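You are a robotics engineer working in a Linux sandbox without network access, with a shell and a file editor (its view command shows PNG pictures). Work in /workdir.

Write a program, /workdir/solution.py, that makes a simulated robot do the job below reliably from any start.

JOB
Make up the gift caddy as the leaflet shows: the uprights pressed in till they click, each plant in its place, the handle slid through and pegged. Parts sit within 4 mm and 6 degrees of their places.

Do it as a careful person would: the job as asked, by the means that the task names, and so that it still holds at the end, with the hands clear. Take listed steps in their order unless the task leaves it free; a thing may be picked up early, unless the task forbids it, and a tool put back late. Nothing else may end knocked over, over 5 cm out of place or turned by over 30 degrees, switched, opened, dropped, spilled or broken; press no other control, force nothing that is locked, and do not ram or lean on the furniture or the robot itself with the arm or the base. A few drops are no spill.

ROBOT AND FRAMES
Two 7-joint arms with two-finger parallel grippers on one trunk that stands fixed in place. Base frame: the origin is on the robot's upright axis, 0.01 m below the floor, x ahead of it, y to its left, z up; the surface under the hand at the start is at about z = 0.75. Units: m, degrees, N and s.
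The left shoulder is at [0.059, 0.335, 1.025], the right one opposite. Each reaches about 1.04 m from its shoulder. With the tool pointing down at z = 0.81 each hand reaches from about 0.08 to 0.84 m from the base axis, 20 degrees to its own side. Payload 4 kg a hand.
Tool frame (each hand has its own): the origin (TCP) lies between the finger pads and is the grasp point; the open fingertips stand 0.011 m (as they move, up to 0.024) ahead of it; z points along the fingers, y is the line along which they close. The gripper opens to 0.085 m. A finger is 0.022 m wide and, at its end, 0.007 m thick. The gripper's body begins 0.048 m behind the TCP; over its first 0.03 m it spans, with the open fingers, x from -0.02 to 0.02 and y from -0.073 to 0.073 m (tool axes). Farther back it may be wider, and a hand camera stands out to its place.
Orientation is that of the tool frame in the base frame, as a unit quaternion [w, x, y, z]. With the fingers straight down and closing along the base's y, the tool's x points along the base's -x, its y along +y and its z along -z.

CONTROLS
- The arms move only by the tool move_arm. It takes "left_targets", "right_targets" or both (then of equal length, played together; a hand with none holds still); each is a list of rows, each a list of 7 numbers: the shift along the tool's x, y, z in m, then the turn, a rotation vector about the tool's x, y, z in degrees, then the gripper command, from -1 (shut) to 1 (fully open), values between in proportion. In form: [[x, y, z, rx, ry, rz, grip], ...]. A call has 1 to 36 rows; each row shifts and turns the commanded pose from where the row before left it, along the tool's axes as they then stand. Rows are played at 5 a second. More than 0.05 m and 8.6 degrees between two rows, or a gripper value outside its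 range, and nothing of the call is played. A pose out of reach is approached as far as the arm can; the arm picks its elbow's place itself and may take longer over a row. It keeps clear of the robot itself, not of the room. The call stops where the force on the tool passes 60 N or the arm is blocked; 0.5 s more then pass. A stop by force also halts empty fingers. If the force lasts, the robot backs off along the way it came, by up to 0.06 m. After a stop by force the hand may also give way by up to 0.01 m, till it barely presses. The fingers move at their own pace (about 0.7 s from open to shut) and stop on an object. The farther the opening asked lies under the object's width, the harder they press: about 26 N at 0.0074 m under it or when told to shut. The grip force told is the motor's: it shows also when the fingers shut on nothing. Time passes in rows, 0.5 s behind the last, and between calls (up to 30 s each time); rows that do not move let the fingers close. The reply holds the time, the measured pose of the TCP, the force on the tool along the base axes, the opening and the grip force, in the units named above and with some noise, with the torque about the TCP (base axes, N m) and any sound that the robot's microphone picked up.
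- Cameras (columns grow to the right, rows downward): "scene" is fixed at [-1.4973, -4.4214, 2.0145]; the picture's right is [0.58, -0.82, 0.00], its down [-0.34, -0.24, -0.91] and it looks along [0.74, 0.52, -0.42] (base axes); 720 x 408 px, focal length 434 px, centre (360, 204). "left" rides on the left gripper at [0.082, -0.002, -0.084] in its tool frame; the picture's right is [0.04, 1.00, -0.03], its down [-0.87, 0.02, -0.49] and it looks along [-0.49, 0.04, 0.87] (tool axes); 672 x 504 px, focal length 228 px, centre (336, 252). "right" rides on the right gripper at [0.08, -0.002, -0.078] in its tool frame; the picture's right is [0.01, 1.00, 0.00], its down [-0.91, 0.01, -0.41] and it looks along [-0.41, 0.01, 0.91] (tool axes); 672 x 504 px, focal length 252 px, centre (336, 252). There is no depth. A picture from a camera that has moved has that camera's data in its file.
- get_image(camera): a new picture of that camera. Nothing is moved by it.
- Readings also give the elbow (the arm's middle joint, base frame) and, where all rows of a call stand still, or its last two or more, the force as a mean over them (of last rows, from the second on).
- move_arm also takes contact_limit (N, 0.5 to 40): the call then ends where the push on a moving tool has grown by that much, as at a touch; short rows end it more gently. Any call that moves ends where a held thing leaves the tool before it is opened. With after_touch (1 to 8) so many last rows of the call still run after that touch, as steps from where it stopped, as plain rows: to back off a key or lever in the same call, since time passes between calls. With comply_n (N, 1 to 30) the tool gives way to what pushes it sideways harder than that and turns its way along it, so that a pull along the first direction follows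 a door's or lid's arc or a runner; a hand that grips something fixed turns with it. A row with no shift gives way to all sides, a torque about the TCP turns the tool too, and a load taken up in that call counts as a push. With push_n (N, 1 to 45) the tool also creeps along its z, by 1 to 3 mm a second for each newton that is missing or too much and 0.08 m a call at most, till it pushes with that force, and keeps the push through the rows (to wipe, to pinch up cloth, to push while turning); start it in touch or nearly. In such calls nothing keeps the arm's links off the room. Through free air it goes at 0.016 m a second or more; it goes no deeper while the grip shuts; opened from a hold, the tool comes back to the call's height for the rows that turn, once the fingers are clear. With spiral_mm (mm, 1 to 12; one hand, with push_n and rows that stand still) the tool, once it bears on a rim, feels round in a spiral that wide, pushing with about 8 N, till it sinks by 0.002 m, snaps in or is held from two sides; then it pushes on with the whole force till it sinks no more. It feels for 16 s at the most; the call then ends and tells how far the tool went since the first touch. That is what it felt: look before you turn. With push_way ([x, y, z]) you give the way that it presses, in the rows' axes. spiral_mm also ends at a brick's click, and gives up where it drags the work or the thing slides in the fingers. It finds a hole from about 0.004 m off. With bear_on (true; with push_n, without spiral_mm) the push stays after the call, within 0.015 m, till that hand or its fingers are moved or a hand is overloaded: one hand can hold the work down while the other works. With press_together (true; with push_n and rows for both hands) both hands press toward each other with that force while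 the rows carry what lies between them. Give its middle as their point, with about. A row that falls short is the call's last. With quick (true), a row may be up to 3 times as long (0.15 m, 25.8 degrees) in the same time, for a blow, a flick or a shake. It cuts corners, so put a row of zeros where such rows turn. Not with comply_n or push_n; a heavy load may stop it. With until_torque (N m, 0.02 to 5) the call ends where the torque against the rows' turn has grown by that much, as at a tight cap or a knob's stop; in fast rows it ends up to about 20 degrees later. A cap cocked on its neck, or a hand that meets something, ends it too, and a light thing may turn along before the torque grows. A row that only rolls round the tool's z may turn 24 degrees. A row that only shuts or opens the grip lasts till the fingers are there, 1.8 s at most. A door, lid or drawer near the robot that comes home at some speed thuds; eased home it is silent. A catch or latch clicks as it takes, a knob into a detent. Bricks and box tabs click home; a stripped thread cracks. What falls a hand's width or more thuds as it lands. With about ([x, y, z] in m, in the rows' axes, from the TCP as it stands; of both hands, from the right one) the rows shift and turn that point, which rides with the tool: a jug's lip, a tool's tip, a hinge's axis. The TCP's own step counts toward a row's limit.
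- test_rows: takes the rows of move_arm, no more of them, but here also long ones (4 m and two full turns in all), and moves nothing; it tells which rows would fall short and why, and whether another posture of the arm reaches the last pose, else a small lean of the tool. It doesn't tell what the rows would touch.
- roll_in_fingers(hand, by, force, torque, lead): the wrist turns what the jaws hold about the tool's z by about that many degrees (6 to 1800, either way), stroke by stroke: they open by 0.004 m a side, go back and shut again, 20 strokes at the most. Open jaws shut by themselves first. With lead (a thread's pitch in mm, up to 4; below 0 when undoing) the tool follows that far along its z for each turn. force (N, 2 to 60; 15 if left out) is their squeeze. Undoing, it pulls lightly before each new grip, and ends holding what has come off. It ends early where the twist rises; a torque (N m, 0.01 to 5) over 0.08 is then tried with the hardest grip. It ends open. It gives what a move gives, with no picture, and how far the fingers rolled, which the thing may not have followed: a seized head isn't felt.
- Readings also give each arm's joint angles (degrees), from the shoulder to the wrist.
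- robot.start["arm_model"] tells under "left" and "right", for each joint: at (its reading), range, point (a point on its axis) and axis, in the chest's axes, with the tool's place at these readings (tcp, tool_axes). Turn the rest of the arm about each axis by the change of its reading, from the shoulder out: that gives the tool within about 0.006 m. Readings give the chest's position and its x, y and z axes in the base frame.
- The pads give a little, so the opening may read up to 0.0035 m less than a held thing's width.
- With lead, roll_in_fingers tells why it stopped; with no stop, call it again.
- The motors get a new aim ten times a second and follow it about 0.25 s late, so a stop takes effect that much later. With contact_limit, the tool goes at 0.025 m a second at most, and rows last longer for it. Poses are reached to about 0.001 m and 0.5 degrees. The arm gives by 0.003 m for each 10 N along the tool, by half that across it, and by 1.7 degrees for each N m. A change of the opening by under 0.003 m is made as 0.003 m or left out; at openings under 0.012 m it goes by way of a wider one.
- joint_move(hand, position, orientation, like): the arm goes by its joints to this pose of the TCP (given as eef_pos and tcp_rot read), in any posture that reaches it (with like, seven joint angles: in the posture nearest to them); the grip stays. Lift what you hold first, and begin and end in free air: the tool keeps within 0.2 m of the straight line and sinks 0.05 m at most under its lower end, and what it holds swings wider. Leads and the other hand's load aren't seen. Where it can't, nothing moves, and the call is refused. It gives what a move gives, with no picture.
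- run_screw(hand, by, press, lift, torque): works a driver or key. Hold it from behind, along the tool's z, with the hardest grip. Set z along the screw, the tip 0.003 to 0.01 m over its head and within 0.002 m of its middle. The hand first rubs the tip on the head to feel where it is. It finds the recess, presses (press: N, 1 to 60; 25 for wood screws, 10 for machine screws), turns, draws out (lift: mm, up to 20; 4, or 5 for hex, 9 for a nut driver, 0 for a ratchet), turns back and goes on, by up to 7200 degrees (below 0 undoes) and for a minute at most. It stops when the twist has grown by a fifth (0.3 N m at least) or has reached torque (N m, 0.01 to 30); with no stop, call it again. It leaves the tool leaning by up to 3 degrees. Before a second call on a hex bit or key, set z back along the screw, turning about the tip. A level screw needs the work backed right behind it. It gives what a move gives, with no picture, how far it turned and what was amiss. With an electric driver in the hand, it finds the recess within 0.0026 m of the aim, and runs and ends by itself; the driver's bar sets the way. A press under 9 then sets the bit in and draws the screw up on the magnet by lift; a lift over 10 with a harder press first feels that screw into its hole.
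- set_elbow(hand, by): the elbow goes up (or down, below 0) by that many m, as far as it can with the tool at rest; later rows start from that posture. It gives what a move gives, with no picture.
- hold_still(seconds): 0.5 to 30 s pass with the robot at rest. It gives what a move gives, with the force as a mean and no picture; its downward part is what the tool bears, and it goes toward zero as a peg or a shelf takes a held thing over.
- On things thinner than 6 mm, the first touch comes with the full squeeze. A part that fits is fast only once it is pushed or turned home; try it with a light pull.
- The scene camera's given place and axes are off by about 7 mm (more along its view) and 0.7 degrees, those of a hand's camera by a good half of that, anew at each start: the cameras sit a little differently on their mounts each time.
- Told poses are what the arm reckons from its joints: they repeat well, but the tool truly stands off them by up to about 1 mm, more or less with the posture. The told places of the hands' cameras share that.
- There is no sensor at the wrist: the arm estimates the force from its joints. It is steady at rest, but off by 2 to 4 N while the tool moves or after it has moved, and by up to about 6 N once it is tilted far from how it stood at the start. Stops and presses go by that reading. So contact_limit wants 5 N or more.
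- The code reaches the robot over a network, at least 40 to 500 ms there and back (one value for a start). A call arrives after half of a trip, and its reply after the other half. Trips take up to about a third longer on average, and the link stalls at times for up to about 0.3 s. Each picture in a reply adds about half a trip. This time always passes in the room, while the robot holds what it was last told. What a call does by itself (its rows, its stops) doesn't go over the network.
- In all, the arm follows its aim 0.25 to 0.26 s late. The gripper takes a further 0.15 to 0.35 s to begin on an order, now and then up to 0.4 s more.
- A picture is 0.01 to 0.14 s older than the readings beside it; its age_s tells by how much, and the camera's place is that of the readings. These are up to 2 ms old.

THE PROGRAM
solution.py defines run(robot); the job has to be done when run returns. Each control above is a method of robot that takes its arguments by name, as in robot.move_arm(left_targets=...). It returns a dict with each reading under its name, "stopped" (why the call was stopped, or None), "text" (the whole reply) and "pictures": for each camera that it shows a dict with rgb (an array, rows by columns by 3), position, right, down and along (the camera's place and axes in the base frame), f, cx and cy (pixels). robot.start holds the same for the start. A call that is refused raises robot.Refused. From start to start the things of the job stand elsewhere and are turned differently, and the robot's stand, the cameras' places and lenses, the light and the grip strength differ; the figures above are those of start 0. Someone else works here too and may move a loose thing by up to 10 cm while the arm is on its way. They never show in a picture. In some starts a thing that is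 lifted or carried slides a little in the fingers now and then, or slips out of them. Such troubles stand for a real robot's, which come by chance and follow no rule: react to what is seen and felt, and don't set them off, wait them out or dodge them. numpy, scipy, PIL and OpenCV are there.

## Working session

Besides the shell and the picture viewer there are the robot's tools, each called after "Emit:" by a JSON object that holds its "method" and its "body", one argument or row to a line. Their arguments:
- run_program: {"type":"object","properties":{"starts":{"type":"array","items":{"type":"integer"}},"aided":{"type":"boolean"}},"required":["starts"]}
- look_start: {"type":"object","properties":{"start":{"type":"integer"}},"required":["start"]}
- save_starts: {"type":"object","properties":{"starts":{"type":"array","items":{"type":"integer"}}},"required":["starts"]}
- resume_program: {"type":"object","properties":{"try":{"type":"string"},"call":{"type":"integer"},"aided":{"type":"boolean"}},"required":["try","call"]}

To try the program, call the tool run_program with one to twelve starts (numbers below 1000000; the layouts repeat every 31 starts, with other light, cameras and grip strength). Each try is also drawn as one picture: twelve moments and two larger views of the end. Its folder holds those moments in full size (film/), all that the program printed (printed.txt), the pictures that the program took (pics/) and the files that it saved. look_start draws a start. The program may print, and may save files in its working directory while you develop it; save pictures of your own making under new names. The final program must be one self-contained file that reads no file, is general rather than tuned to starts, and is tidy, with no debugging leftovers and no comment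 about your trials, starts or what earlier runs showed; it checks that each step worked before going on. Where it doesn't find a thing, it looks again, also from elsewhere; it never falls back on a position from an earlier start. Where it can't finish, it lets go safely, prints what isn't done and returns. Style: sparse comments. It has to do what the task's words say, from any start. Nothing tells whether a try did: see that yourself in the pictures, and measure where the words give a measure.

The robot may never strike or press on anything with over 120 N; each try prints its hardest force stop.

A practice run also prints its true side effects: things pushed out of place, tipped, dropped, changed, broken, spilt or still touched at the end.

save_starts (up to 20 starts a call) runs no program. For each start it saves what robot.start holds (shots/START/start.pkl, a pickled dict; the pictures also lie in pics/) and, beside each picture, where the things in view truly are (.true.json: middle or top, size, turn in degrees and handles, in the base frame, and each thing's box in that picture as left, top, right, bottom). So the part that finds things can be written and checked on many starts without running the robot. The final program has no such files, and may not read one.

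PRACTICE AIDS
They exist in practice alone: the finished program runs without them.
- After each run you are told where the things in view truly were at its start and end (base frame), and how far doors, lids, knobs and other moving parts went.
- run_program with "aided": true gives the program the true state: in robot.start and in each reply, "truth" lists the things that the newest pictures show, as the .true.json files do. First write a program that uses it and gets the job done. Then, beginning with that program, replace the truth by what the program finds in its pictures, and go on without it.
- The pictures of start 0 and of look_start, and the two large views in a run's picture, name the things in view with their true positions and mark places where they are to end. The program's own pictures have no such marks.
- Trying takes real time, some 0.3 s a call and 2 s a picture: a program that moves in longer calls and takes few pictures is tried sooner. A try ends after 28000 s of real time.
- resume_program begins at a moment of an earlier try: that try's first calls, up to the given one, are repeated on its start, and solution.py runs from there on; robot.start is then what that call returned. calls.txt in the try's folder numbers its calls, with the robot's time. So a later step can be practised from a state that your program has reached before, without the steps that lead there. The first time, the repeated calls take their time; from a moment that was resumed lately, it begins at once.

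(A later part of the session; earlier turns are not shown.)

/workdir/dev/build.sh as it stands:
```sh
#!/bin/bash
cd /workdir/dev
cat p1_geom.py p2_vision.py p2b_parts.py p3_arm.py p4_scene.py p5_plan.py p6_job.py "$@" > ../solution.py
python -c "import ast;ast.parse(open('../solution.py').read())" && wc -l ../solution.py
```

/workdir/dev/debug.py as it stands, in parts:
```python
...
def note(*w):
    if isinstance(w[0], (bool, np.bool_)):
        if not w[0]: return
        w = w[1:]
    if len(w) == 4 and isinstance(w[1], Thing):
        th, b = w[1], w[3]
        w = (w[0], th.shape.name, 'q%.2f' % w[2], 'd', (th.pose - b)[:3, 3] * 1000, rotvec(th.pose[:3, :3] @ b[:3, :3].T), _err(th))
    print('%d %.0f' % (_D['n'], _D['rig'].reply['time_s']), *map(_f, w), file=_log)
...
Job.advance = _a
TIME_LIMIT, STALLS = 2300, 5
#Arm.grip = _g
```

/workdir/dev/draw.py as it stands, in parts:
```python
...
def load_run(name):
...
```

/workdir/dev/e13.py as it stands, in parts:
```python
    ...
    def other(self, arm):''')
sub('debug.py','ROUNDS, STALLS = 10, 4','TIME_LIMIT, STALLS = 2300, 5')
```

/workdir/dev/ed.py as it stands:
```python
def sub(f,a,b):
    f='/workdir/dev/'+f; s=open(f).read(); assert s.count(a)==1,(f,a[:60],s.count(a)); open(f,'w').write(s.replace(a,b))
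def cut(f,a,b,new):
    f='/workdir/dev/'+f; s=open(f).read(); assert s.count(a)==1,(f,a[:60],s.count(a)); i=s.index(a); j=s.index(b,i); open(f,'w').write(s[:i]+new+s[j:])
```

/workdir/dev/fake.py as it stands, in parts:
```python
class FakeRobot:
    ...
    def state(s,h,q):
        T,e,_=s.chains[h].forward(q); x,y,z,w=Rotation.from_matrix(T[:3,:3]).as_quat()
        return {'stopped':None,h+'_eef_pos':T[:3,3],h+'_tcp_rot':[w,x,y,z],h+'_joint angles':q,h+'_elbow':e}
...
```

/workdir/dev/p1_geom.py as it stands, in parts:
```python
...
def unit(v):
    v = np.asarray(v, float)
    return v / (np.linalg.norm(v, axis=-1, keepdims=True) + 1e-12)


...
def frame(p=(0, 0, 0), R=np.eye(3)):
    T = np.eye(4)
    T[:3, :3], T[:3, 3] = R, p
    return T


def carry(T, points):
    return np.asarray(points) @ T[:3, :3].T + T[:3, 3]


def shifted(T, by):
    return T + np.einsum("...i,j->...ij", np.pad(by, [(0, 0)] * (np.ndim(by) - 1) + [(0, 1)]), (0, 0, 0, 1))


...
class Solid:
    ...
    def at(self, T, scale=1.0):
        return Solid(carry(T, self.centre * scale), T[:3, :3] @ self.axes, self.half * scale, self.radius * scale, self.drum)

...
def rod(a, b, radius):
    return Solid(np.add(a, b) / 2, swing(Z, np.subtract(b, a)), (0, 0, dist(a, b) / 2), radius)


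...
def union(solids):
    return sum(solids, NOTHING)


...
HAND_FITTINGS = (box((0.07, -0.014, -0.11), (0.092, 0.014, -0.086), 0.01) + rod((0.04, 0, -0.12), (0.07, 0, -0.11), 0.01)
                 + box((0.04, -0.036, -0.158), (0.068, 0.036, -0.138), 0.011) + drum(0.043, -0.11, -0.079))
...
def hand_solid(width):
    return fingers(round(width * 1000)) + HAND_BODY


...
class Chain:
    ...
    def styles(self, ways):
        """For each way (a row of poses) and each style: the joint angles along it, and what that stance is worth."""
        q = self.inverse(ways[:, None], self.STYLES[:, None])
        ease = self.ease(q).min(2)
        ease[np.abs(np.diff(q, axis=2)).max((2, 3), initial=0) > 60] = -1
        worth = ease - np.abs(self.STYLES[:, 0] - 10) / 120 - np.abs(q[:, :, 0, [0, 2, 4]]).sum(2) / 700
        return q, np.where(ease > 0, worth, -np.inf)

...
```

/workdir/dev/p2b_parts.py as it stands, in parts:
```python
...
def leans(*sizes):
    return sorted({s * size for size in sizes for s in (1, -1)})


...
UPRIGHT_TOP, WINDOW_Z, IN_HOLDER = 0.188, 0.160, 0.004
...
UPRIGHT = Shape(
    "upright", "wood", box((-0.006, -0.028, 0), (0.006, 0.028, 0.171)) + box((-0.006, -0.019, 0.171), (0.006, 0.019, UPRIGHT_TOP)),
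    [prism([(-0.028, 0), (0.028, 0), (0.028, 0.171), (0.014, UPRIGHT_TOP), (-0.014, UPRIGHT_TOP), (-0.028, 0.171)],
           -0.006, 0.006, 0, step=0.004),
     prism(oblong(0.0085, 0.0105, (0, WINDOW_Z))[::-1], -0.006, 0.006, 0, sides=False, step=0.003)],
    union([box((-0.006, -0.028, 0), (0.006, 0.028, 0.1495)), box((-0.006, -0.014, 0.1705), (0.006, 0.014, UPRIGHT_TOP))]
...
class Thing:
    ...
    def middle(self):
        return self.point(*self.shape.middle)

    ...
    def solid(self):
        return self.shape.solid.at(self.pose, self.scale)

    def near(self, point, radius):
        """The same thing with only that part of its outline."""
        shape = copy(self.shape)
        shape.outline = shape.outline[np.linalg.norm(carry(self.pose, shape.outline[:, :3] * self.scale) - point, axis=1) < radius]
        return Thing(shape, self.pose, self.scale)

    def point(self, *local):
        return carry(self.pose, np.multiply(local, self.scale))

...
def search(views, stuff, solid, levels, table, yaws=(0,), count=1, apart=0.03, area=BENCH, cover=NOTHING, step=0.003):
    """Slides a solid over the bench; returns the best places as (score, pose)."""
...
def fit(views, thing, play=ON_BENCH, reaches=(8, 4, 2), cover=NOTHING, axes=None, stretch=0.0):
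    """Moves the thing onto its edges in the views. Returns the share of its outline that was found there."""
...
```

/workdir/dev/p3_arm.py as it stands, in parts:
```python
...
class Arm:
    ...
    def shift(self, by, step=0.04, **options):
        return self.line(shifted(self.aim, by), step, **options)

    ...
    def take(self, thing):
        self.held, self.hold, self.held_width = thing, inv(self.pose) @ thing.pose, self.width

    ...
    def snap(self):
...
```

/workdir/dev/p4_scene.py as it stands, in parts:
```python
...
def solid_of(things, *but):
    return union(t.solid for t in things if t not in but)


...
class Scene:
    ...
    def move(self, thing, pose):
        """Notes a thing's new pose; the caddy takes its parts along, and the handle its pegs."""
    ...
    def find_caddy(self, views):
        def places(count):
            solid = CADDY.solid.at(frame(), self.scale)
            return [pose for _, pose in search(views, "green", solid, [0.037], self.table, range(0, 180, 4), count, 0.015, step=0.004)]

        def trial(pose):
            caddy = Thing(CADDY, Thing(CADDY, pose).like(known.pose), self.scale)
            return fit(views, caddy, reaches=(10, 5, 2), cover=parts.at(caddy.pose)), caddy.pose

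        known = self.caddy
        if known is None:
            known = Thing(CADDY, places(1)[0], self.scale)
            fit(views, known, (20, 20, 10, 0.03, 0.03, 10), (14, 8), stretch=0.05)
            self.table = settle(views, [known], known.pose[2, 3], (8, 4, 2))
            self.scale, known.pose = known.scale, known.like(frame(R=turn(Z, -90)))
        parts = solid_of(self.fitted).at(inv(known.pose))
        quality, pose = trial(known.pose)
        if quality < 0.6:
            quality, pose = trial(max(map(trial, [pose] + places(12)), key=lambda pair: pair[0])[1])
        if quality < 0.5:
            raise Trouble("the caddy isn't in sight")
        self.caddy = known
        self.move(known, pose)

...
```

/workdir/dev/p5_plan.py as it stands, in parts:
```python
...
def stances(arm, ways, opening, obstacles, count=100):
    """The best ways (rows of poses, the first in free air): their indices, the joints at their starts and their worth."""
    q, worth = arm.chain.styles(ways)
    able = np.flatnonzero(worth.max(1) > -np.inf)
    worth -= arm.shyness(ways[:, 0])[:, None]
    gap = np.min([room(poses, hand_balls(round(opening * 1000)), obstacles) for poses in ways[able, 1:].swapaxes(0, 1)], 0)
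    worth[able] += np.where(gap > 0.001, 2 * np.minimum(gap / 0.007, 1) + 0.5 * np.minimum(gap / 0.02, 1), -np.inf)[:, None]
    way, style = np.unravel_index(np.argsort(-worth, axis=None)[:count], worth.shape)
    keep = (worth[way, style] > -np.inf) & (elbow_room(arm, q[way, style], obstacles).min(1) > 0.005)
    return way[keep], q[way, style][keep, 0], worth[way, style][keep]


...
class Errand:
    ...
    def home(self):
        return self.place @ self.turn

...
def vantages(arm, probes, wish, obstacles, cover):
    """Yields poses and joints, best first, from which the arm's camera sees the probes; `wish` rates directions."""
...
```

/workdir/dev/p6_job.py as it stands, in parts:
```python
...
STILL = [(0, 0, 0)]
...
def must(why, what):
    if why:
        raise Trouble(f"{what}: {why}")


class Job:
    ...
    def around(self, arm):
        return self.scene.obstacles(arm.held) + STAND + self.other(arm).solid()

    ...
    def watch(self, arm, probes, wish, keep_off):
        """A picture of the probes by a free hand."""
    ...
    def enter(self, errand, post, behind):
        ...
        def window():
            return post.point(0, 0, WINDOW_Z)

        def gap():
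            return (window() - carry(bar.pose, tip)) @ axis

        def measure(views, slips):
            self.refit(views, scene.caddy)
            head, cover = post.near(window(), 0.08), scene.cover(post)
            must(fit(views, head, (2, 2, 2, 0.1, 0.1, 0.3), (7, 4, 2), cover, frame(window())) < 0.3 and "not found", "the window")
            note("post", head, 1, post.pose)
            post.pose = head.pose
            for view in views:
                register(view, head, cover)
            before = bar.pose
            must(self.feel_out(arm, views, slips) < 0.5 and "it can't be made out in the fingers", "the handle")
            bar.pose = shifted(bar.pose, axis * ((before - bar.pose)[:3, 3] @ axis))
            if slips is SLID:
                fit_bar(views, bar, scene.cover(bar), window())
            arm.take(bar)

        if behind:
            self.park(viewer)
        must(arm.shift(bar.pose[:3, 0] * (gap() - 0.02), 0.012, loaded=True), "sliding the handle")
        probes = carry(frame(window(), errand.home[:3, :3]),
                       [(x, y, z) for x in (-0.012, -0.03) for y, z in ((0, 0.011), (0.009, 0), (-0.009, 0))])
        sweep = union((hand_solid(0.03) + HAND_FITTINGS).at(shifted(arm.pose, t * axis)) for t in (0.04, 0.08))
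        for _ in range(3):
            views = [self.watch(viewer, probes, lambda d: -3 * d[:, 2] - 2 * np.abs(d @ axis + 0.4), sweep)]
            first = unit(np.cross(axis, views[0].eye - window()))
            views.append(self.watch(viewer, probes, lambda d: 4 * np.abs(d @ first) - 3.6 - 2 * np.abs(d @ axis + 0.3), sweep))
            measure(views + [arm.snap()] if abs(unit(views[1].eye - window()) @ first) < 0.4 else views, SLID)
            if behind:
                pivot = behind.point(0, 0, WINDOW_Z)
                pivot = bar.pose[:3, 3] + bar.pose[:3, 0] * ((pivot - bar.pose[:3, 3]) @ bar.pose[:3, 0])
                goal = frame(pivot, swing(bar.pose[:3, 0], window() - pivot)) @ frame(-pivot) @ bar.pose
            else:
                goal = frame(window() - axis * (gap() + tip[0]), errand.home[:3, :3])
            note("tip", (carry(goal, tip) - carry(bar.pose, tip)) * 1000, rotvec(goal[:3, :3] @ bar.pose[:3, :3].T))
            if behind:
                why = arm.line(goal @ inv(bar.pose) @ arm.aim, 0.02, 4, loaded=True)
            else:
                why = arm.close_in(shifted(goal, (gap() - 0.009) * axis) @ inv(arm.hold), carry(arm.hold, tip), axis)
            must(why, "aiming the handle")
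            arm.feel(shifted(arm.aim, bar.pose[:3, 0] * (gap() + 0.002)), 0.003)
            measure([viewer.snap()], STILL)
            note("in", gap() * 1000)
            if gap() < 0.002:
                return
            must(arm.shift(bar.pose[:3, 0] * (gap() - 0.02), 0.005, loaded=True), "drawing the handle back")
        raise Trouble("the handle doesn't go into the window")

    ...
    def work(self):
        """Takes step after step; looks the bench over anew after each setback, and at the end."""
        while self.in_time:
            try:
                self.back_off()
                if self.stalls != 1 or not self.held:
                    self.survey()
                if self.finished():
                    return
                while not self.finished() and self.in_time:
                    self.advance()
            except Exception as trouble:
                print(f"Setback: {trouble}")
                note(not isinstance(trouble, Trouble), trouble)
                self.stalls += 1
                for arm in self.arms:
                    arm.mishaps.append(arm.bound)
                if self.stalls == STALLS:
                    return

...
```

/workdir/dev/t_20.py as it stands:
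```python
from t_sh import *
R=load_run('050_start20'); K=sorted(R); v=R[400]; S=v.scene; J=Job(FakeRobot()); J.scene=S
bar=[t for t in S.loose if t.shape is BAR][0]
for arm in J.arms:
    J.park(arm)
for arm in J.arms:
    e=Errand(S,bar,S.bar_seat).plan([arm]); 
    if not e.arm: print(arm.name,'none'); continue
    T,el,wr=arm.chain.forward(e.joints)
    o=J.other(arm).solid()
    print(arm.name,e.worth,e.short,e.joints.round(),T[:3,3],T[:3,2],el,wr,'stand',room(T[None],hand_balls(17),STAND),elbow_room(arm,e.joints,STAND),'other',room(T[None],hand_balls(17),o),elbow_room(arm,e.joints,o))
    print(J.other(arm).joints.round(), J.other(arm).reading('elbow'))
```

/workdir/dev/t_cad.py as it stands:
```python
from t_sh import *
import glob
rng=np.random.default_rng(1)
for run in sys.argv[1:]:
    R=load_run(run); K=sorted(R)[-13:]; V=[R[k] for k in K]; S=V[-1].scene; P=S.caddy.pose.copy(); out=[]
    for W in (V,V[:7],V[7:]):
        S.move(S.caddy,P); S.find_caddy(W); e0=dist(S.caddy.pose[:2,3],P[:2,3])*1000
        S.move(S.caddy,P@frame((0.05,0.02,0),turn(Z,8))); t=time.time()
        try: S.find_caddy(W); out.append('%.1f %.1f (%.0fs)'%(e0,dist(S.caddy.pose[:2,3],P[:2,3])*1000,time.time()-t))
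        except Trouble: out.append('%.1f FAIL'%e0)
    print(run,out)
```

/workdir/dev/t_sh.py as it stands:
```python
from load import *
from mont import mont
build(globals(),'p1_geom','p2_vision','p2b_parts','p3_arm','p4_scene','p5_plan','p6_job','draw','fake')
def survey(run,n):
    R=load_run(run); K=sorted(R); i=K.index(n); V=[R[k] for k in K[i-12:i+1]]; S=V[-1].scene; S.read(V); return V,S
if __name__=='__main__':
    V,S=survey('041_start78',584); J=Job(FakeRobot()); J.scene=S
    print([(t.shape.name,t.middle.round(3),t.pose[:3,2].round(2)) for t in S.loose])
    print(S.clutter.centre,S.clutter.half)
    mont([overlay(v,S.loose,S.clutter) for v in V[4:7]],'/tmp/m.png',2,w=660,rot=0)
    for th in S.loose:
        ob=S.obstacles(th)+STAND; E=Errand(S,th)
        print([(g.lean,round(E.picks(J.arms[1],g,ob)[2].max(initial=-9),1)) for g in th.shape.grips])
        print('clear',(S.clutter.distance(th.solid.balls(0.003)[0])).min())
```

```bash
cd /workdir/dev && python - <<'E'
from ed import sub, cut
sub('p4_scene.py','def places(count):','def places(stuff, count):')
sub('p4_scene.py','search(views, "green", solid, [0.037]','search(views, stuff, solid, [0.037]')
sub('p4_scene.py','places(1)[0]','places("green", 1)[0]')
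sub('p4_scene.py','[pose] + places(12)','[pose] + places("green", 8) + places("other", 8)')
E
(python t_cad.py 050_start28 050_start59 050_start55 047_start97 047_start98 047_start99 & python t_cad.py 047_start10{0,1,2,3,4,5}; wait)
```

```text
047_start100 ['1.5 1.2 (4s)', '1.5 1.6 (3s)', '1.7 0.5 (2s)']
047_start101 ['1.2 1.2 (4s)', '1.2 1.0 (2s)', '1.2 1.5 (2s)']
047_start102 ['1.3 1.3 (4s)', '1.3 1.3 (3s)', '1.4 1.4 (2s)']
047_start103 ['1.8 1.7 (4s)', '2.0 1.8 (2s)', '1.4 1.5 (2s)']
047_start104 ['1.5 1.7 (4s)', '1.7 1.8 (2s)', '0.7 FAIL']
047_start105 ['0.7 0.6 (4s)', '0.7 0.6 (3s)', '0.9 FAIL']
050_start28 ['1.3 1.4 (4s)', '1.8 1.8 (3s)', '0.7 0.8 (2s)']
050_start59 ['0.9 0.8 (4s)', '1.1 0.9 (2s)', '1.0 FAIL']
050_start55 ['0.9 1.0 (4s)', '0.7 0.9 (2s)', '1.3 1.2 (2s)']
047_start97 ['1.0 0.9 (4s)', '1.1 1.2 (2s)', '0.9 0.4 (2s)']
047_start98 ['0.9 0.8 (4s)', '0.8 0.9 (2s)', '0.9 0.8 (2s)']
047_start99 ['1.6 1.5 (4s)', '1.6 1.5 (3s)', '1.5 1.4 (2s)']
```

```bash
cd /workdir/dev && python - <<'E'
from ed import sub, cut
sub('p4_scene.py','def places(stuff, count):','def places(count):')
sub('p4_scene.py','search(views, stuff, solid, [0.037]','search(views, "green", solid, [0.037]')
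sub('p4_scene.py','places("green", 1)[0]','places(1)[0]')
sub('p4_scene.py','''            quality, pose = trial(max(map(trial, [pose] + places("green", 8) + places("other", 8)), key''','''            nearby = [known.pose @ frame((x, y, 0)) for x in leans(0, 0.025, 0.05, 0.075) for y in leans(0, 0.025)]
            quality, pose = trial(max(map(trial, nearby + places(12)), key''')
E
(python t_cad.py 050_start28 050_start59 050_start55 047_start97 047_start98 047_start99 & python t_cad.py 047_start10{0,1,2,3,4,5}; wait)
cat > t_van.py <<'E'
from t_sh import *
R=load_run('050_start28'); v=R[356]; S=v.scene; rob=FakeRobot(); J=Job(rob); J.scene=S
L,Rr=J.arms; L.mounts=[inv(v.tool)@v.told]; L.lens=v.lens
bar=v.held; T=R[360].tool
q,w=Rr.chain.styles(T[None,None]); J.rig.reply.update(rob.state('right',q[0,w[0].argmax(),0])); J.rig.reply['right_grip_width']=0.017; Rr.take(bar)
axis=bar.pose[:3,0]; post=min((t for t in S.fitted if t.shape is UPRIGHT),key=lambda t:t.middle@axis); win=post.point(0,0,WINDOW_Z)
F=frame(win,bar.pose[:3,:3])
sweep = union((hand_solid(0.03) + HAND_FITTINGS).at(shifted(Rr.pose, t * axis)) for t in (0.04, 0.08))
cover=Rr.solid()+solid_of(S.things,bar)
first=unit(np.cross(axis,v.eye-win))
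for name,pr in dict(tight=[(x, y, z) for x in (-0.012, -0.03) for y, z in ((0, 0.011), (0.009, 0), (-0.009, 0))],loose=[(0,0,0.034),(-0.05,0,0.011)]).items():
    probes=carry(F,pr)
    for wish in (lambda d: 4 * np.abs(d @ first) - 3.6 - 2 * np.abs(d @ axis + 0.3),lambda d: 4 * np.abs(d @ first) - 3.6 - 1 * np.abs(d @ axis + 0.3),lambda d: 6 * np.abs(d @ first)):
        print(name,[(carry(inv(F),(g@L.mount)[:3,3])*1000).round().tolist() for g,j in itertools.islice(vantages(L,probes,wish,J.around(L)+sweep,cover),5)])
E
python t_van.py
```

```text
047_start100 ['1.5 1.2 (7s)', '1.5 1.6 (4s)', '1.7 1.4 (3s)']
047_start101 ['1.2 1.2 (7s)', '1.2 1.0 (4s)', '1.2 1.5 (3s)']
047_start102 ['1.3 1.3 (6s)', '1.3 1.3 (4s)', '1.4 1.4 (3s)']
047_start103 ['1.8 1.7 (6s)', '2.0 1.8 (4s)', '1.4 1.5 (3s)']
047_start104 ['1.5 1.7 (6s)', '1.7 1.8 (3s)', '0.7 0.6 (3s)']
047_start105 ['0.7 0.6 (6s)', '0.7 0.6 (4s)', '0.9 FAIL']
050_start28 ['1.3 1.4 (7s)', '1.8 1.8 (4s)', '0.7 0.8 (3s)']
050_start59 ['0.9 0.8 (6s)', '1.1 0.9 (4s)', '1.0 0.9 (3s)']
050_start55 ['0.9 1.0 (6s)', '0.7 0.9 (4s)', '1.3 1.2 (3s)']
047_start97 ['1.0 0.9 (6s)', '1.1 1.2 (3s)', '0.9 0.4 (3s)']
047_start98 ['0.9 0.8 (6s)', '0.8 0.9 (3s)', '0.9 0.8 (3s)']
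047_start99 ['1.6 1.5 (7s)', '1.6 1.5 (4s)', '1.5 1.4 (3s)']
tight []
tight [[-14.0, 131.0, 54.0], [-12.0, 168.0, 68.0], [-12.0, 168.0, 68.0]]
tight [[-14.0, 131.0, 54.0], [-12.0, 168.0, 68.0], [13.0, 135.0, 16.0], [-12.0, 168.0, 68.0], [13.0, 135.0, 16.0]]
loose [[34.0, 131.0, 131.0], [34.0, 131.0, 131.0], [34.0, 131.0, 131.0], [106.0, 291.0, 263.0], [106.0, 291.0, 263.0]]
loose [[152.0, 50.0, 161.0], [205.0, 65.0, 203.0], [84.0, 94.0, 131.0], [205.0, 65.0, 203.0], [114.0, 120.0, 161.0]]
loose [[152.0, 50.0, 161.0], [205.0, 65.0, 203.0], [205.0, 65.0, 203.0], [84.0, 94.0, 131.0], [152.0, 50.0, 161.0]]
```

```bash
cd /workdir/dev && python - <<'E'
from ed import sub, cut
sub('p5_plan.py','''    q, worth = arm.chain.styles(ways)
    able = np''','''    partner = arm.shoulder * (1, -1, 1)
    obstacles = obstacles + rod(partner - 0.3 * Z, partner + 0.35 * Z, 0.1)
    q, worth = arm.chain.styles(ways)
    able = np''')
sub('p6_job.py','if self.stalls != 1 or not self.held:','if self.stalls % 3 != 1 or not self.held:')
sub('p6_job.py','''        def measure(views, slips):
''','''        def shoved(view):
            """Whether the tip has pushed the upright, and the caddy with it, instead of going in."""
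            heads = [Thing(post.near(window(), 0.08).shape, shifted(post.pose, 0.006 * k * axis), post.scale) for k in range(5)]
            cover, axes = scene.cover(post), frame(window(), errand.home[:3, :3])
            head = max(heads, key=lambda head: fit([view], head, (3, 0.5, 0.3, 0.1, 0.1, 0.3), (7, 4, 2), cover, axes))
            push = (head.pose - post.pose)[:3, 3] @ axis
            note("shoved", push * 1000)
            if push > 0.004:
                scene.move(scene.caddy, shifted(scene.caddy.pose, push * axis))
            return push > 0.004

        def measure(views, slips):
''')
sub('p6_job.py','''        probes = carry(frame(window(), errand.home[:3, :3]),
                       [(x, y, z) for x in (-0.012, -0.03) for y, z in ((0, 0.011), (0.009, 0), (-0.009, 0))])
''','''        ahead = frame(window(), errand.home[:3, :3])
        probes = carry(ahead, [(x, y, z) for x in (-0.012, -0.03) for y, z in ((0, 0.011), (0.009, 0), (-0.009, 0))])
        tops = carry(ahead, [(0, 0, 0.036), (-0.05, 0, 0.011)])
''')
sub('p6_job.py','''self.watch(viewer, probes, lambda d: 4 * np.abs(d @ first) - 3.6 - 2 * np.abs(d @ axis + 0.3), sweep))''','''self.watch(viewer, tops, lambda d: 4 * np.abs(d @ first) - 3.6 - 1.3 * np.abs(d @ axis + 0.3), sweep))''')
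sub('p6_job.py','''            measure([viewer.snap()], STILL)
            note("in", gap() * 1000)
            if gap() < 0.002:
                return
''','''            view = viewer.snap()
            if not shoved(view):
                measure([view], STILL)
                note("in", gap() * 1000)
                if gap() < 0.002:
                    if behind and errand.short:
                        return
                    must(arm.shift(0.02 * bar.pose[:3, 0], 0.005, loaded=True), "sliding the handle")
                    if not shoved(viewer.snap()):
                        return
''')
sub('debug.py','TIME_LIMIT, STALLS = 2300, 5','TIME_LIMIT, STALLS = 2300, 6')
E
./build.sh debug.py; python t_20.py
```

```text
2338 ../solution.py
left none
right 3.283310657718675 0.04103182024180501 [-43.  22. -71. 121.  14.  76. -24.] [ 0.2401 -0.2991  0.9472] [-0.3954 -0.0893 -0.9142] [ 0.1732 -0.4404  1.4143] [ 0.3625 -0.2715  1.2301] stand [0.044] 0.044000000000000004 other [0.044] 0.044000000000000004
[-33.  22.  43.  74. -15.  89. 134.] [0.1927 0.4188 1.4138]
```

Emit:
{"method": "run_program", "body": {
  "starts": [28,20,59,51,56,58,57,60],
  "aided": true
}}

```text
start 28: the program ran to its end; ended at 1082 s after 595 calls; force stops 0; side effects: none; picture: runs/051_start28/film.png
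truly, at the start (base frame, m): plant caddy middle [0.709, -0.258, 0.76], turned -96.0 degrees; mini heather middle [0.731, 0.008, 0.812], turned -3.0 degrees; mini cyclamen middle [0.498, 0.041, 0.801], turned -101.0 degrees; mini heather middle [0.585, -0.076, 0.809], turned -40.0 degrees; mini heather middle [0.514, 0.154, 0.809], turned -68.0 degrees; mini cyclamen middle [0.57, 0.021, 0.801], turned -58.0 degrees; mini heather middle [0.67, 0.13, 0.812], turned -20.0 degrees; handle peg middle [0.452, -0.353, 0.761], turned 159.0 degrees; handle peg middle [0.692, -0.729, 0.761], turned 11.0 degrees; handle bar middle [0.552, -0.303, 0.749], turned -87.0 degrees; handle upright middle [0.609, -0.495, 0.842], turned 113.0 degrees; handle upright middle [0.636, -0.559, 0.842], turned 113.0 degrees; parts holder middle [0.64, -0.568, 0.752], turned -67.0 degrees
truly, at the end (base frame, m): plant caddy middle [0.709, -0.257, 0.76], turned -96.0 degrees; mini heather middle [0.748, -0.333, 0.818], turned -67.0 degrees; mini cyclamen middle [0.756, -0.262, 0.807], turned -122.0 degrees; mini heather middle [0.763, -0.191, 0.815], turned -75.0 degrees; mini heather middle [0.657, -0.325, 0.815], turned -140.0 degrees; mini cyclamen middle [0.663, -0.251, 0.807], turned -79.0 degrees; mini heather middle [0.67, -0.181, 0.818], turned -12.0 degrees; handle peg middle [0.723, -0.115, 0.918], turned 66.0 degrees; handle bar middle [0.709, -0.256, 0.913], turned -95.0 degrees; handle upright middle [0.721, -0.138, 0.844], turned 84.0 degrees
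truly, parts that move: card punnet right front ear turns from 90 (shut) to 0 (open) degrees: 0 at the start, 0 to 0 on the way, 0 at the end; card punnet right inner wall turns from 90 (shut) to 0 (open) degrees: -0 at the start, -0 to -0 on the way, -0 at the end; card punnet right wall top turns from 90 (shut) to 0 (open) degrees: -0 at the start, -0 to -0 on the way, -0 at the end; card punnet right outer wall turns from 90 (shut) to 0 (open) degrees: 0 at the start, 0 to 0 on the way, 0 at the end
Setback: the caddy isn't where it was
The gift caddy is made up.

start 20: the program ran to its end; ended at 1031 s after 586 calls; force stops 0; side effects: none; picture: runs/051_start20/film.png
truly, at the start (base frame, m): plant caddy middle [0.693, -0.198, 0.772], turned -167.0 degrees; mini heather middle [0.762, 0.195, 0.825], turned -24.0 degrees; mini cyclamen middle [0.653, 0.261, 0.813], turned -44.0 degrees; mini heather middle [0.555, 0.225, 0.822], turned 81.0 degrees; mini heather middle [0.61, 0.149, 0.822], turned -85.0 degrees; mini cyclamen middle [0.765, 0.021, 0.813], turned -122.0 degrees; mini heather middle [0.678, 0.005, 0.825], turned -21.0 degrees; handle peg middle [0.804, -0.435, 0.773], turned -4.0 degrees; handle peg middle [0.574, -0.461, 0.773], turned 23.0 degrees; handle bar middle [0.518, -0.092, 0.761], turned 86.0 degrees; handle upright middle [0.699, -0.412, 0.856], turned 69.0 degrees; handle upright middle [0.673, -0.478, 0.856], turned 69.0 degrees; baby pumpkin middle [0.622, 0.633, 0.769], turned 45.0 degrees; parts holder middle [0.669, -0.488, 0.764], turned -111.0 degrees
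truly, at the end (base frame, m): plant caddy middle [0.693, -0.198, 0.772], turned -167.0 degrees; mini heather middle [0.754, -0.136, 0.832], turned -72.0 degrees; mini cyclamen middle [0.683, -0.15, 0.82], turned -65.0 degrees; mini heather middle [0.609, -0.166, 0.829], turned -39.0 degrees; mini heather middle [0.775, -0.229, 0.829], turned -117.0 degrees; mini cyclamen middle [0.702, -0.243, 0.82], turned -131.0 degrees; mini heather middle [0.634, -0.26, 0.832], turned 51.0 degrees; handle peg middle [0.552, -0.23, 0.933], turned 51.0 degrees; handle bar middle [0.692, -0.199, 0.928], turned -167.0 degrees; handle upright middle [0.812, -0.171, 0.858], turned 13.0 degrees; handle upright middle [0.573, -0.225, 0.858], turned 13.0 degrees
truly, parts that move: card punnet right inner wall turns from 90 (shut) to 0 (open) degrees: -0 at the start, -0 to -0 on the way, -0 at the end; card punnet right front ear turns from 90 (shut) to 0 (open) degrees: 0 at the start, 0 to 0 on the way, 0 at the end; card punnet right wall top turns from 90 (shut) to 0 (open) degrees: -0 at the start, -0 to -0 on the way, -0 at the end; card punnet right back ear turns from 90 (shut) to 0 (open) degrees: -0 at the start, -0 to -0 on the way, -0 at the end
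The gift caddy is made up.

start 59: the program ran to its end; ended at 957 s after 531 calls; force stops 0; side effects: none; picture: runs/051_start59/film.png
truly, at the start (base frame, m): plant caddy middle [0.709, -0.258, 0.76], turned -96.0 degrees; mini heather middle [0.731, 0.008, 0.812], turned -3.0 degrees; mini cyclamen middle [0.498, 0.041, 0.801], turned -101.0 degrees; mini heather middle [0.585, -0.076, 0.809], turned -40.0 degrees; mini heather middle [0.514, 0.154, 0.809], turned -68.0 degrees; mini cyclamen middle [0.57, 0.021, 0.801], turned -58.0 degrees; mini heather middle [0.67, 0.13, 0.812], turned -20.0 degrees; handle peg middle [0.452, -0.353, 0.761], turned 159.0 degrees; handle peg middle [0.692, -0.729, 0.761], turned 11.0 degrees; handle bar middle [0.552, -0.303, 0.749], turned -87.0 degrees; handle upright middle [0.609, -0.495, 0.842], turned 113.0 degrees; handle upright middle [0.636, -0.559, 0.842], turned 113.0 degrees
truly, at the end (base frame, m): plant caddy middle [0.709, -0.257, 0.76], turned -96.0 degrees; mini heather middle [0.748, -0.334, 0.818], turned -69.0 degrees; mini cyclamen middle [0.662, -0.253, 0.807], turned -137.0 degrees; mini heather middle [0.763, -0.191, 0.815], turned -75.0 degrees; mini heather middle [0.656, -0.327, 0.815], turned -134.0 degrees; mini cyclamen middle [0.755, -0.263, 0.807], turned -123.0 degrees; mini heather middle [0.67, -0.182, 0.818], turned -41.0 degrees; handle peg middle [0.722, -0.116, 0.918], turned 66.0 degrees; handle bar middle [0.709, -0.257, 0.913], turned -96.0 degrees; handle upright middle [0.721, -0.138, 0.844], turned 84.0 degrees; handle upright middle [0.697, -0.377, 0.844], turned 84.0 degrees
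truly, parts that move: card punnet right front ear turns from 90 (shut) to 0 (open) degrees: 0 at the start, 0 to 0 on the way, 0 at the end; card punnet right inner wall turns from 90 (shut) to 0 (open) degrees: -0 at the start, -0 to -0 on the way, -0 at the end; card punnet right wall top turns from 90 (shut) to 0 (open) degrees: -0 at the start, -0 to -0 on the way, -0 at the end; card punnet right back ear turns from 90 (shut) to 0 (open) degrees: -0 at the start, -0 to -0 on the way, -0 at the end; card punnet right outer wall turns from 90 (shut) to 0 (open) degrees: 0 at the start, 0 to 0 on the way, 0 at the end
The gift caddy is made up.

start 51: the program ran to its end; ended at 2016 s after 933 calls; force stops 0; side effects: none; picture: runs/051_start51/film.png
truly, at the start (base frame, m): plant caddy middle [0.693, -0.198, 0.772], turned -167.0 degrees; mini heather middle [0.762, 0.195, 0.825], turned -24.0 degrees; mini cyclamen middle [0.653, 0.261, 0.813], turned -44.0 degrees; mini heather middle [0.555, 0.225, 0.822], turned 81.0 degrees; mini heather middle [0.61, 0.149, 0.822], turned -85.0 degrees; mini cyclamen middle [0.765, 0.021, 0.813], turned -122.0 degrees; mini heather middle [0.678, 0.005, 0.825], turned -21.0 degrees; handle peg middle [0.804, -0.435, 0.773], turned -4.0 degrees; handle peg middle [0.574, -0.461, 0.773], turned 23.0 degrees; handle bar middle [0.518, -0.092, 0.761], turned 86.0 degrees; handle upright middle [0.699, -0.412, 0.856], turned 69.0 degrees; handle upright middle [0.673, -0.478, 0.856], turned 69.0 degrees
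truly, at the end (base frame, m): plant caddy middle [0.693, -0.198, 0.772], turned -167.0 degrees; mini heather middle [0.754, -0.136, 0.832], turned -81.0 degrees; mini cyclamen middle [0.683, -0.15, 0.82], turned -63.0 degrees; mini heather middle [0.612, -0.169, 0.829], turned -22.0 degrees; mini heather middle [0.775, -0.228, 0.829], turned -117.0 degrees; mini cyclamen middle [0.704, -0.243, 0.82], turned -137.0 degrees; mini heather middle [0.631, -0.26, 0.832], turned 50.0 degrees; handle peg middle [0.835, -0.167, 0.933], turned 39.0 degrees; handle bar middle [0.694, -0.199, 0.928], turned -167.0 degrees; handle upright middle [0.812, -0.171, 0.858], turned 13.0 degrees; handle upright middle [0.574, -0.225, 0.858], turned 13.0 degrees
truly, parts that move: card punnet right inner wall turns from 90 (shut) to 0 (open) degrees: -0 at the start, -0 to -0 on the way, -0 at the end; card punnet right front ear turns from 90 (shut) to 0 (open) degrees: 0 at the start, 0 to 0 on the way, 0 at the end; card punnet right wall top turns from 90 (shut) to 0 (open) degrees: -0 at the start, -0 to -0 on the way, -0 at the end
Setback: the caddy isn't in sight
Setback: the caddy isn't in sight
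Setback: the red cyclamen slipped out of the fingers
Setback: the purple heather slipped out of the fingers
Setback: the red cyclamen didn't hold
Setback: the handle slipped out of the fingers
The gift caddy is made up.

start 56: the program ran to its end; ended at 1452 s after 678 calls; force stops 0; side effects: none; picture: runs/051_start56/film.png
truly, at the start (base frame, m): plant caddy middle [0.721, -0.22, 0.762], turned 99.0 degrees; mini heather middle [0.592, 0.166, 0.814], turned 179.0 degrees; mini cyclamen middle [0.6, 0.077, 0.802], turned -20.0 degrees; mini heather middle [0.586, -0.02, 0.811], turned 124.0 degrees; mini heather middle [0.766, 0.068, 0.811], turned -128.0 degrees; mini cyclamen middle [0.757, 0.173, 0.802], turned 150.0 degrees; mini heather middle [0.595, 0.253, 0.814], turned -64.0 degrees; handle peg middle [0.533, -0.571, 0.764], turned -172.0 degrees; handle peg middle [0.504, -0.315, 0.764], turned 83.0 degrees; handle bar middle [0.477, -0.151, 0.752], turned -96.0 degrees; handle upright middle [0.698, -0.438, 0.843], turned 88.0 degrees; handle upright middle [0.695, -0.506, 0.843], turned 88.0 degrees; parts holder middle [0.694, -0.517, 0.755], turned -92.0 degrees
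truly, at the end (base frame, m): plant caddy middle [0.721, -0.22, 0.762], turned 99.0 degrees; mini heather middle [0.778, -0.282, 0.82], turned 68.0 degrees; mini cyclamen middle [0.764, -0.212, 0.809], turned -33.0 degrees; mini heather middle [0.756, -0.142, 0.817], turned 89.0 degrees; mini heather middle [0.688, -0.299, 0.817], turned -178.0 degrees; mini cyclamen middle [0.676, -0.227, 0.809], turned 107.0 degrees; mini heather middle [0.664, -0.157, 0.82], turned -88.0 degrees; handle peg middle [0.699, -0.083, 0.918], turned 93.0 degrees; handle bar middle [0.72, -0.22, 0.913], turned -81.0 degrees; handle upright middle [0.74, -0.336, 0.846], turned 99.0 degrees; handle upright middle [0.702, -0.103, 0.846], turned 99.0 degrees
truly, parts that move: card punnet right front ear turns from 90 (shut) to 0 (open) degrees: 0 at the start, 0 to 0 on the way, 0 at the end; card punnet right inner wall turns from 90 (shut) to 0 (open) degrees: -0 at the start, -0 to -0 on the way, -0 at the end
Setback: the handle is gone from its place
The gift caddy is made up.

start 58: the program ran to its end; ended at 927 s after 520 calls; force stops 0; side effects: none; picture: runs/051_start58/film.png
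truly, at the start (base frame, m): plant caddy middle [0.708, -0.22, 0.769], turned 153.0 degrees; mini heather middle [0.677, 0.096, 0.819], turned -121.0 degrees; mini cyclamen middle [0.785, 0.195, 0.808], turned -79.0 degrees; mini heather middle [0.565, 0.114, 0.816], turned 101.0 degrees; mini heather middle [0.664, -0.027, 0.816], turned 79.0 degrees; mini cyclamen middle [0.623, 0.232, 0.808], turned 87.0 degrees; mini heather middle [0.543, 0.024, 0.819], turned 19.0 degrees; handle peg middle [0.865, -0.413, 0.77], turned 1.0 degrees; handle peg middle [0.52, -0.619, 0.77], turned -64.0 degrees; handle bar middle [0.515, -0.301, 0.758], turned -89.0 degrees; handle upright middle [0.647, -0.444, 0.848], turned 92.0 degrees; handle upright middle [0.649, -0.51, 0.848], turned 91.0 degrees; parts holder middle [0.649, -0.52, 0.761], turned -88.0 degrees
truly, at the end (base frame, m): plant caddy middle [0.708, -0.219, 0.769], turned 154.0 degrees; mini heather middle [0.789, -0.208, 0.825], turned -159.0 degrees; mini cyclamen middle [0.689, -0.26, 0.814], turned -136.0 degrees; mini heather middle [0.75, -0.29, 0.822], turned 64.0 degrees; mini heather middle [0.666, -0.147, 0.822], turned 125.0 degrees; mini cyclamen middle [0.727, -0.18, 0.814], turned -1.0 degrees; mini heather middle [0.625, -0.229, 0.825], turned 7.0 degrees; handle peg middle [0.585, -0.158, 0.921], turned -15.0 degrees; handle bar middle [0.707, -0.219, 0.916], turned -26.0 degrees; handle upright middle [0.811, -0.271, 0.851], turned 153.0 degrees; handle upright middle [0.604, -0.168, 0.851], turned 154.0 degrees
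truly, parts that move: card punnet right inner wall turns from 90 (shut) to 0 (open) degrees: -0 at the start, -0 to -0 on the way, -0 at the end; card punnet right wall top turns from 90 (shut) to 0 (open) degrees: -0 at the start, -0 to -0 on the way, -0 at the end; card punnet right front ear turns from 90 (shut) to 0 (open) degrees: 0 at the start, 0 to 0 on the way, 0 at the end; card punnet front wall turns from 90 (shut) to 0 (open) degrees: -0 at the start, -0 to -0 on the way, -0 at the end
The gift caddy is made up.

start 57: the program ran to its end; ended at 1073 s after 584 calls; force stops 0; side effects: none; picture: runs/051_start57/film.png
truly, at the start (base frame, m): plant caddy middle [0.669, -0.233, 0.761], turned -96.0 degrees; mini heather middle [0.57, 0.067, 0.81], turned 70.0 degrees; mini cyclamen middle [0.487, -0.12, 0.8], turned -22.0 degrees; mini heather middle [0.654, 0.098, 0.807], turned -28.0 degrees; mini heather middle [0.646, 0.226, 0.807], turned 4.0 degrees; mini cyclamen middle [0.522, 0.233, 0.8], turned 23.0 degrees; mini heather middle [0.715, -0.036, 0.81], turned 135.0 degrees; handle peg middle [0.387, -0.419, 0.763], turned 166.0 degrees; handle peg middle [0.461, -0.269, 0.763], turned -38.0 degrees; handle bar middle [0.425, -0.184, 0.751], turned -88.0 degrees; handle upright middle [0.697, -0.497, 0.839], turned 30.0 degrees; handle upright middle [0.64, -0.529, 0.839], turned 30.0 degrees; parts holder middle [0.632, -0.534, 0.754], turned -150.0 degrees
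truly, at the end (base frame, m): plant caddy middle [0.669, -0.233, 0.761], turned -96.0 degrees; mini heather middle [0.706, -0.305, 0.816], turned 19.0 degrees; mini cyclamen middle [0.711, -0.238, 0.806], turned -74.0 degrees; mini heather middle [0.617, -0.295, 0.813], turned -95.0 degrees; mini heather middle [0.718, -0.171, 0.813], turned 13.0 degrees; mini cyclamen middle [0.626, -0.228, 0.806], turned -15.0 degrees; mini heather middle [0.632, -0.162, 0.816], turned 144.0 degrees; handle peg middle [0.684, -0.102, 0.909], turned -15.0 degrees; handle bar middle [0.669, -0.233, 0.905], turned -96.0 degrees; handle upright middle [0.681, -0.122, 0.841], turned 84.0 degrees; handle upright middle [0.656, -0.345, 0.841], turned 84.0 degrees; card punnet right front ear middle [0.531, 0.763, 0.743], turned to 0.0 degrees (shut 90.0, open 0.0)
truly, parts that move: card punnet right inner wall turns from 90 (shut) to 0 (open) degrees: -0 at the start, -0 to -0 on the way, -0 at the end; card punnet right wall top turns from 90 (shut) to 0 (open) degrees: -0 at the start, -0 to -0 on the way, -0 at the end; card punnet right front ear turns from 90 (shut) to 0 (open) degrees: 0 at the start, 0 to 0 on the way, 0 at the end; card punnet right back ear turns from 90 (shut) to 0 (open) degrees: -0 at the start, -0 to -0 on the way, -0 at the end
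Setback: the red cyclamen didn't hold
The gift caddy is made up.

start 60: the program ran to its end; ended at 871 s after 505 calls; force stops 0; side effects: none; picture: runs/051_start60/film.png
truly, at the start (base frame, m): plant caddy middle [0.602, 0.042, 0.761], turned -84.0 degrees; mini heather middle [0.668, 0.274, 0.81], turned 168.0 degrees; mini cyclamen middle [0.558, 0.326, 0.799], turned 62.0 degrees; mini heather middle [0.482, 0.37, 0.807], turned 163.0 degrees; mini heather middle [0.473, 0.268, 0.807], turned 12.0 degrees; mini cyclamen middle [0.564, 0.448, 0.799], turned -88.0 degrees; mini heather middle [0.386, 0.298, 0.81], turned -91.0 degrees; handle peg middle [0.756, -0.172, 0.763], turned 41.0 degrees; handle peg middle [0.457, -0.186, 0.763], turned 171.0 degrees; handle bar middle [0.468, -0.038, 0.751], turned 101.0 degrees; handle upright middle [0.634, -0.246, 0.838], turned 107.0 degrees; handle upright middle [0.653, -0.308, 0.838], turned 107.0 degrees; parts holder middle [0.656, -0.317, 0.754], turned -73.0 degrees; baby pumpkin middle [0.397, 0.736, 0.76], turned 43.0 degrees; baby pumpkin middle [0.565, 0.786, 0.762], turned -38.0 degrees; leaflet middle [0.84, 0.091, 0.869], turned -85.0 degrees
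truly, at the end (base frame, m): plant caddy middle [0.603, 0.042, 0.761], turned -84.0 degrees; mini heather middle [0.655, -0.021, 0.816], turned 159.0 degrees; mini cyclamen middle [0.559, 0.038, 0.805], turned 37.0 degrees; mini heather middle [0.64, 0.114, 0.813], turned 110.0 degrees; mini heather middle [0.567, -0.03, 0.813], turned -43.0 degrees; mini cyclamen middle [0.645, 0.046, 0.805], turned -81.0 degrees; mini heather middle [0.552, 0.104, 0.816], turned -101.0 degrees; handle peg middle [0.618, -0.089, 0.908], turned 92.0 degrees; handle peg middle [0.59, 0.172, 0.908], turned -152.0 degrees; handle bar middle [0.603, 0.042, 0.904], turned -84.0 degrees; handle upright middle [0.615, -0.07, 0.84], turned 96.0 degrees; handle upright middle [0.591, 0.153, 0.84], turned 96.0 degrees; baby pumpkin middle [0.397, 0.736, 0.76], turned 43.0 degrees; card punnet right inner wall middle [0.452, 0.885, 0.743], turned to -0.0 degrees (shut 90.0, open 0.0); corner cap middle [0.599, -0.921, 0.857], turned -83.0 degrees
truly, parts that move: card punnet right front ear turns from 90 (shut) to 0 (open) degrees: 0 at the start, 0 to 0 on the way, 0 at the end; card punnet right inner wall turns from 90 (shut) to 0 (open) degrees: -0 at the start, -0 to -0 on the way, -0 at the end; card punnet right wall top turns from 90 (shut) to 0 (open) degrees: -0 at the start, -0 to -0 on the way, -0 at the end
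The gift caddy is made up.
```

```bash
cd /workdir/dev && mkdir -p bak/r051 && cp p*.py debug.py final.py bak/r051/; python verify.py 051; cd ../runs; for d in 051_*; do echo "$d $(grep shoved $d/log.txt | awk '{printf "%.1f ", $4}')"; done; head -12 051_start51/log.txt | cut -c1-140; grep -B8 "caddy isn't where" 051_start28/log.txt | cut -c1-140; grep -B3 "handle is gone" 051_start56/log.txt | cut -c1-140
```

```text
051_start20 pla xy2.7 z0.4 t0 | upr xy0.8 z0.4 t0 | bar xy1.4 z0.9 t0 | peg xy1.4 z1.2 t0
051_start28 pla xy2.3 z0.3 t0 | upr xy1.6 z0.4 t0 | bar xy1.0 z0.7 t0 | peg xy1.7 z0.9 t0
051_start51 pla xy1.8 z0.4 t0 | upr xy0.7 z0.4 t0 | bar xy1.4 z0.9 t0 | peg xy2.3 z1.2 t0
051_start56 pla xy2.6 z0.3 t0 | upr xy1.1 z1.0 t0 | bar xy1.0 z1.0 t0 | peg xy1.4 z1.1 t0
051_start57 pla xy1.7 z0.7 t0 | upr xy1.2 z1.1 t0 | bar xy0.0 z0.4 t0 | peg xy1.8 z1.3 t0
051_start58 pla xy1.6 z0.4 t0 | upr xy1.7 z1.2 t0 | bar xy1.0 z1.3 t0 | peg xy1.6 z1.3 t0
051_start59 pla xy3.2 z0.3 t0 | upr xy0.9 z0.4 t0 | bar xy0.0 z0.7 t0 | peg xy2.3 z0.9 t0
051_start60 pla xy2.0 z0.5 t0 | upr xy0.8 z0.8 t0 | bar xy0.0 z0.4 t0 | peg xy1.4 z1.2 t0
051_start20 0.0 -0.1 -0.1 
051_start28 0.1 -0.1 -0.1 
051_start51 -0.1 0.0 0.1 
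051_start56 0.3 -0.1 0.0 0.1 
051_start57 -0.1 -0.1 -0.1 -0.2 
051_start58 1.0 0.0 0.8 0.1 
051_start59 0.2 0.0 0.3 
051_start60 0.8 0.1 1.0 -0.0 
44 94 TROUBLE the caddy isn't in sight
87 203 TROUBLE the caddy isn't in sight
133 320 found wood [7.8 7.7 7.6 7.6 7.6 7.6 7.6 7.0]
133 320 found wood [9.1 7.1 4.2 4.0]
133 320 found plant [9.1 8.8 8.4 8.3 8.0 8.0]
133 320 found red [8.2 8.0]
133 320 PLAN right upright [698.4 -412.5] w56 lean 24 short 0 worth 5.5 seat [-113.3 0.0 5.5]
138 358 refit upright q0.98 d [-0.2 -0.8 0.0] [-0.1 0.1 0.1] err [-0.7 -0.9 0.2] tilt 0
141 362 refit upright q0.97 d [-0.1 -0.3 -0.1] [-0.1 0.0 0.2] err [-0.7 -1.1 0.1] tilt 0
143 367 feel False -0.1273 [0.6 -0.5 0.7]
144 369 grip 60.4 60.53 31.3
150 380 refit caddy q0.92 d [-0.1 -0.4 0.1] [-0.0 0.0 -0.0] err [-0.8 -0.7 -0.3] tilt 0
453 776 off [-0.1 -0.8 -1.8]
453 776 in hand peg q0.93 d [0.1 -0.5 -0.4] [-0.1 -0.0 -0.0] err [-1.7 -0.1 -0.8] tilt 0
453 776 miss [0.5 0.2] 39.73
457 781 poise [0.1 -0.8 -0.3]
458 784 feel False 3.591 [3.4 1.4 3.9]
458 784 down -0.03231
465 798 watch right [-105.3 25.5 143.6]
465 798 refit caddy q0.39 d [-0.2 2.1 0.1] [-0.0 -0.0 0.4] err [-1.1 2.7 -0.5] tilt 0
465 798 TROUBLE the caddy isn't where it was
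447 915 PLAN left handle [477.3 -151.5] w16 lean 36 short 0 worth 4.8 seat [0.0 0.0 165.5]
453 936 refit handle q0.95 d [-0.8 -0.1 0.1] [0.0 0.0 0.0] err [-0.6 -0.6 -0.7] tilt 0
456 940 bare handle 0.9359 1
456 940 TROUBLE the handle is gone from its place
```

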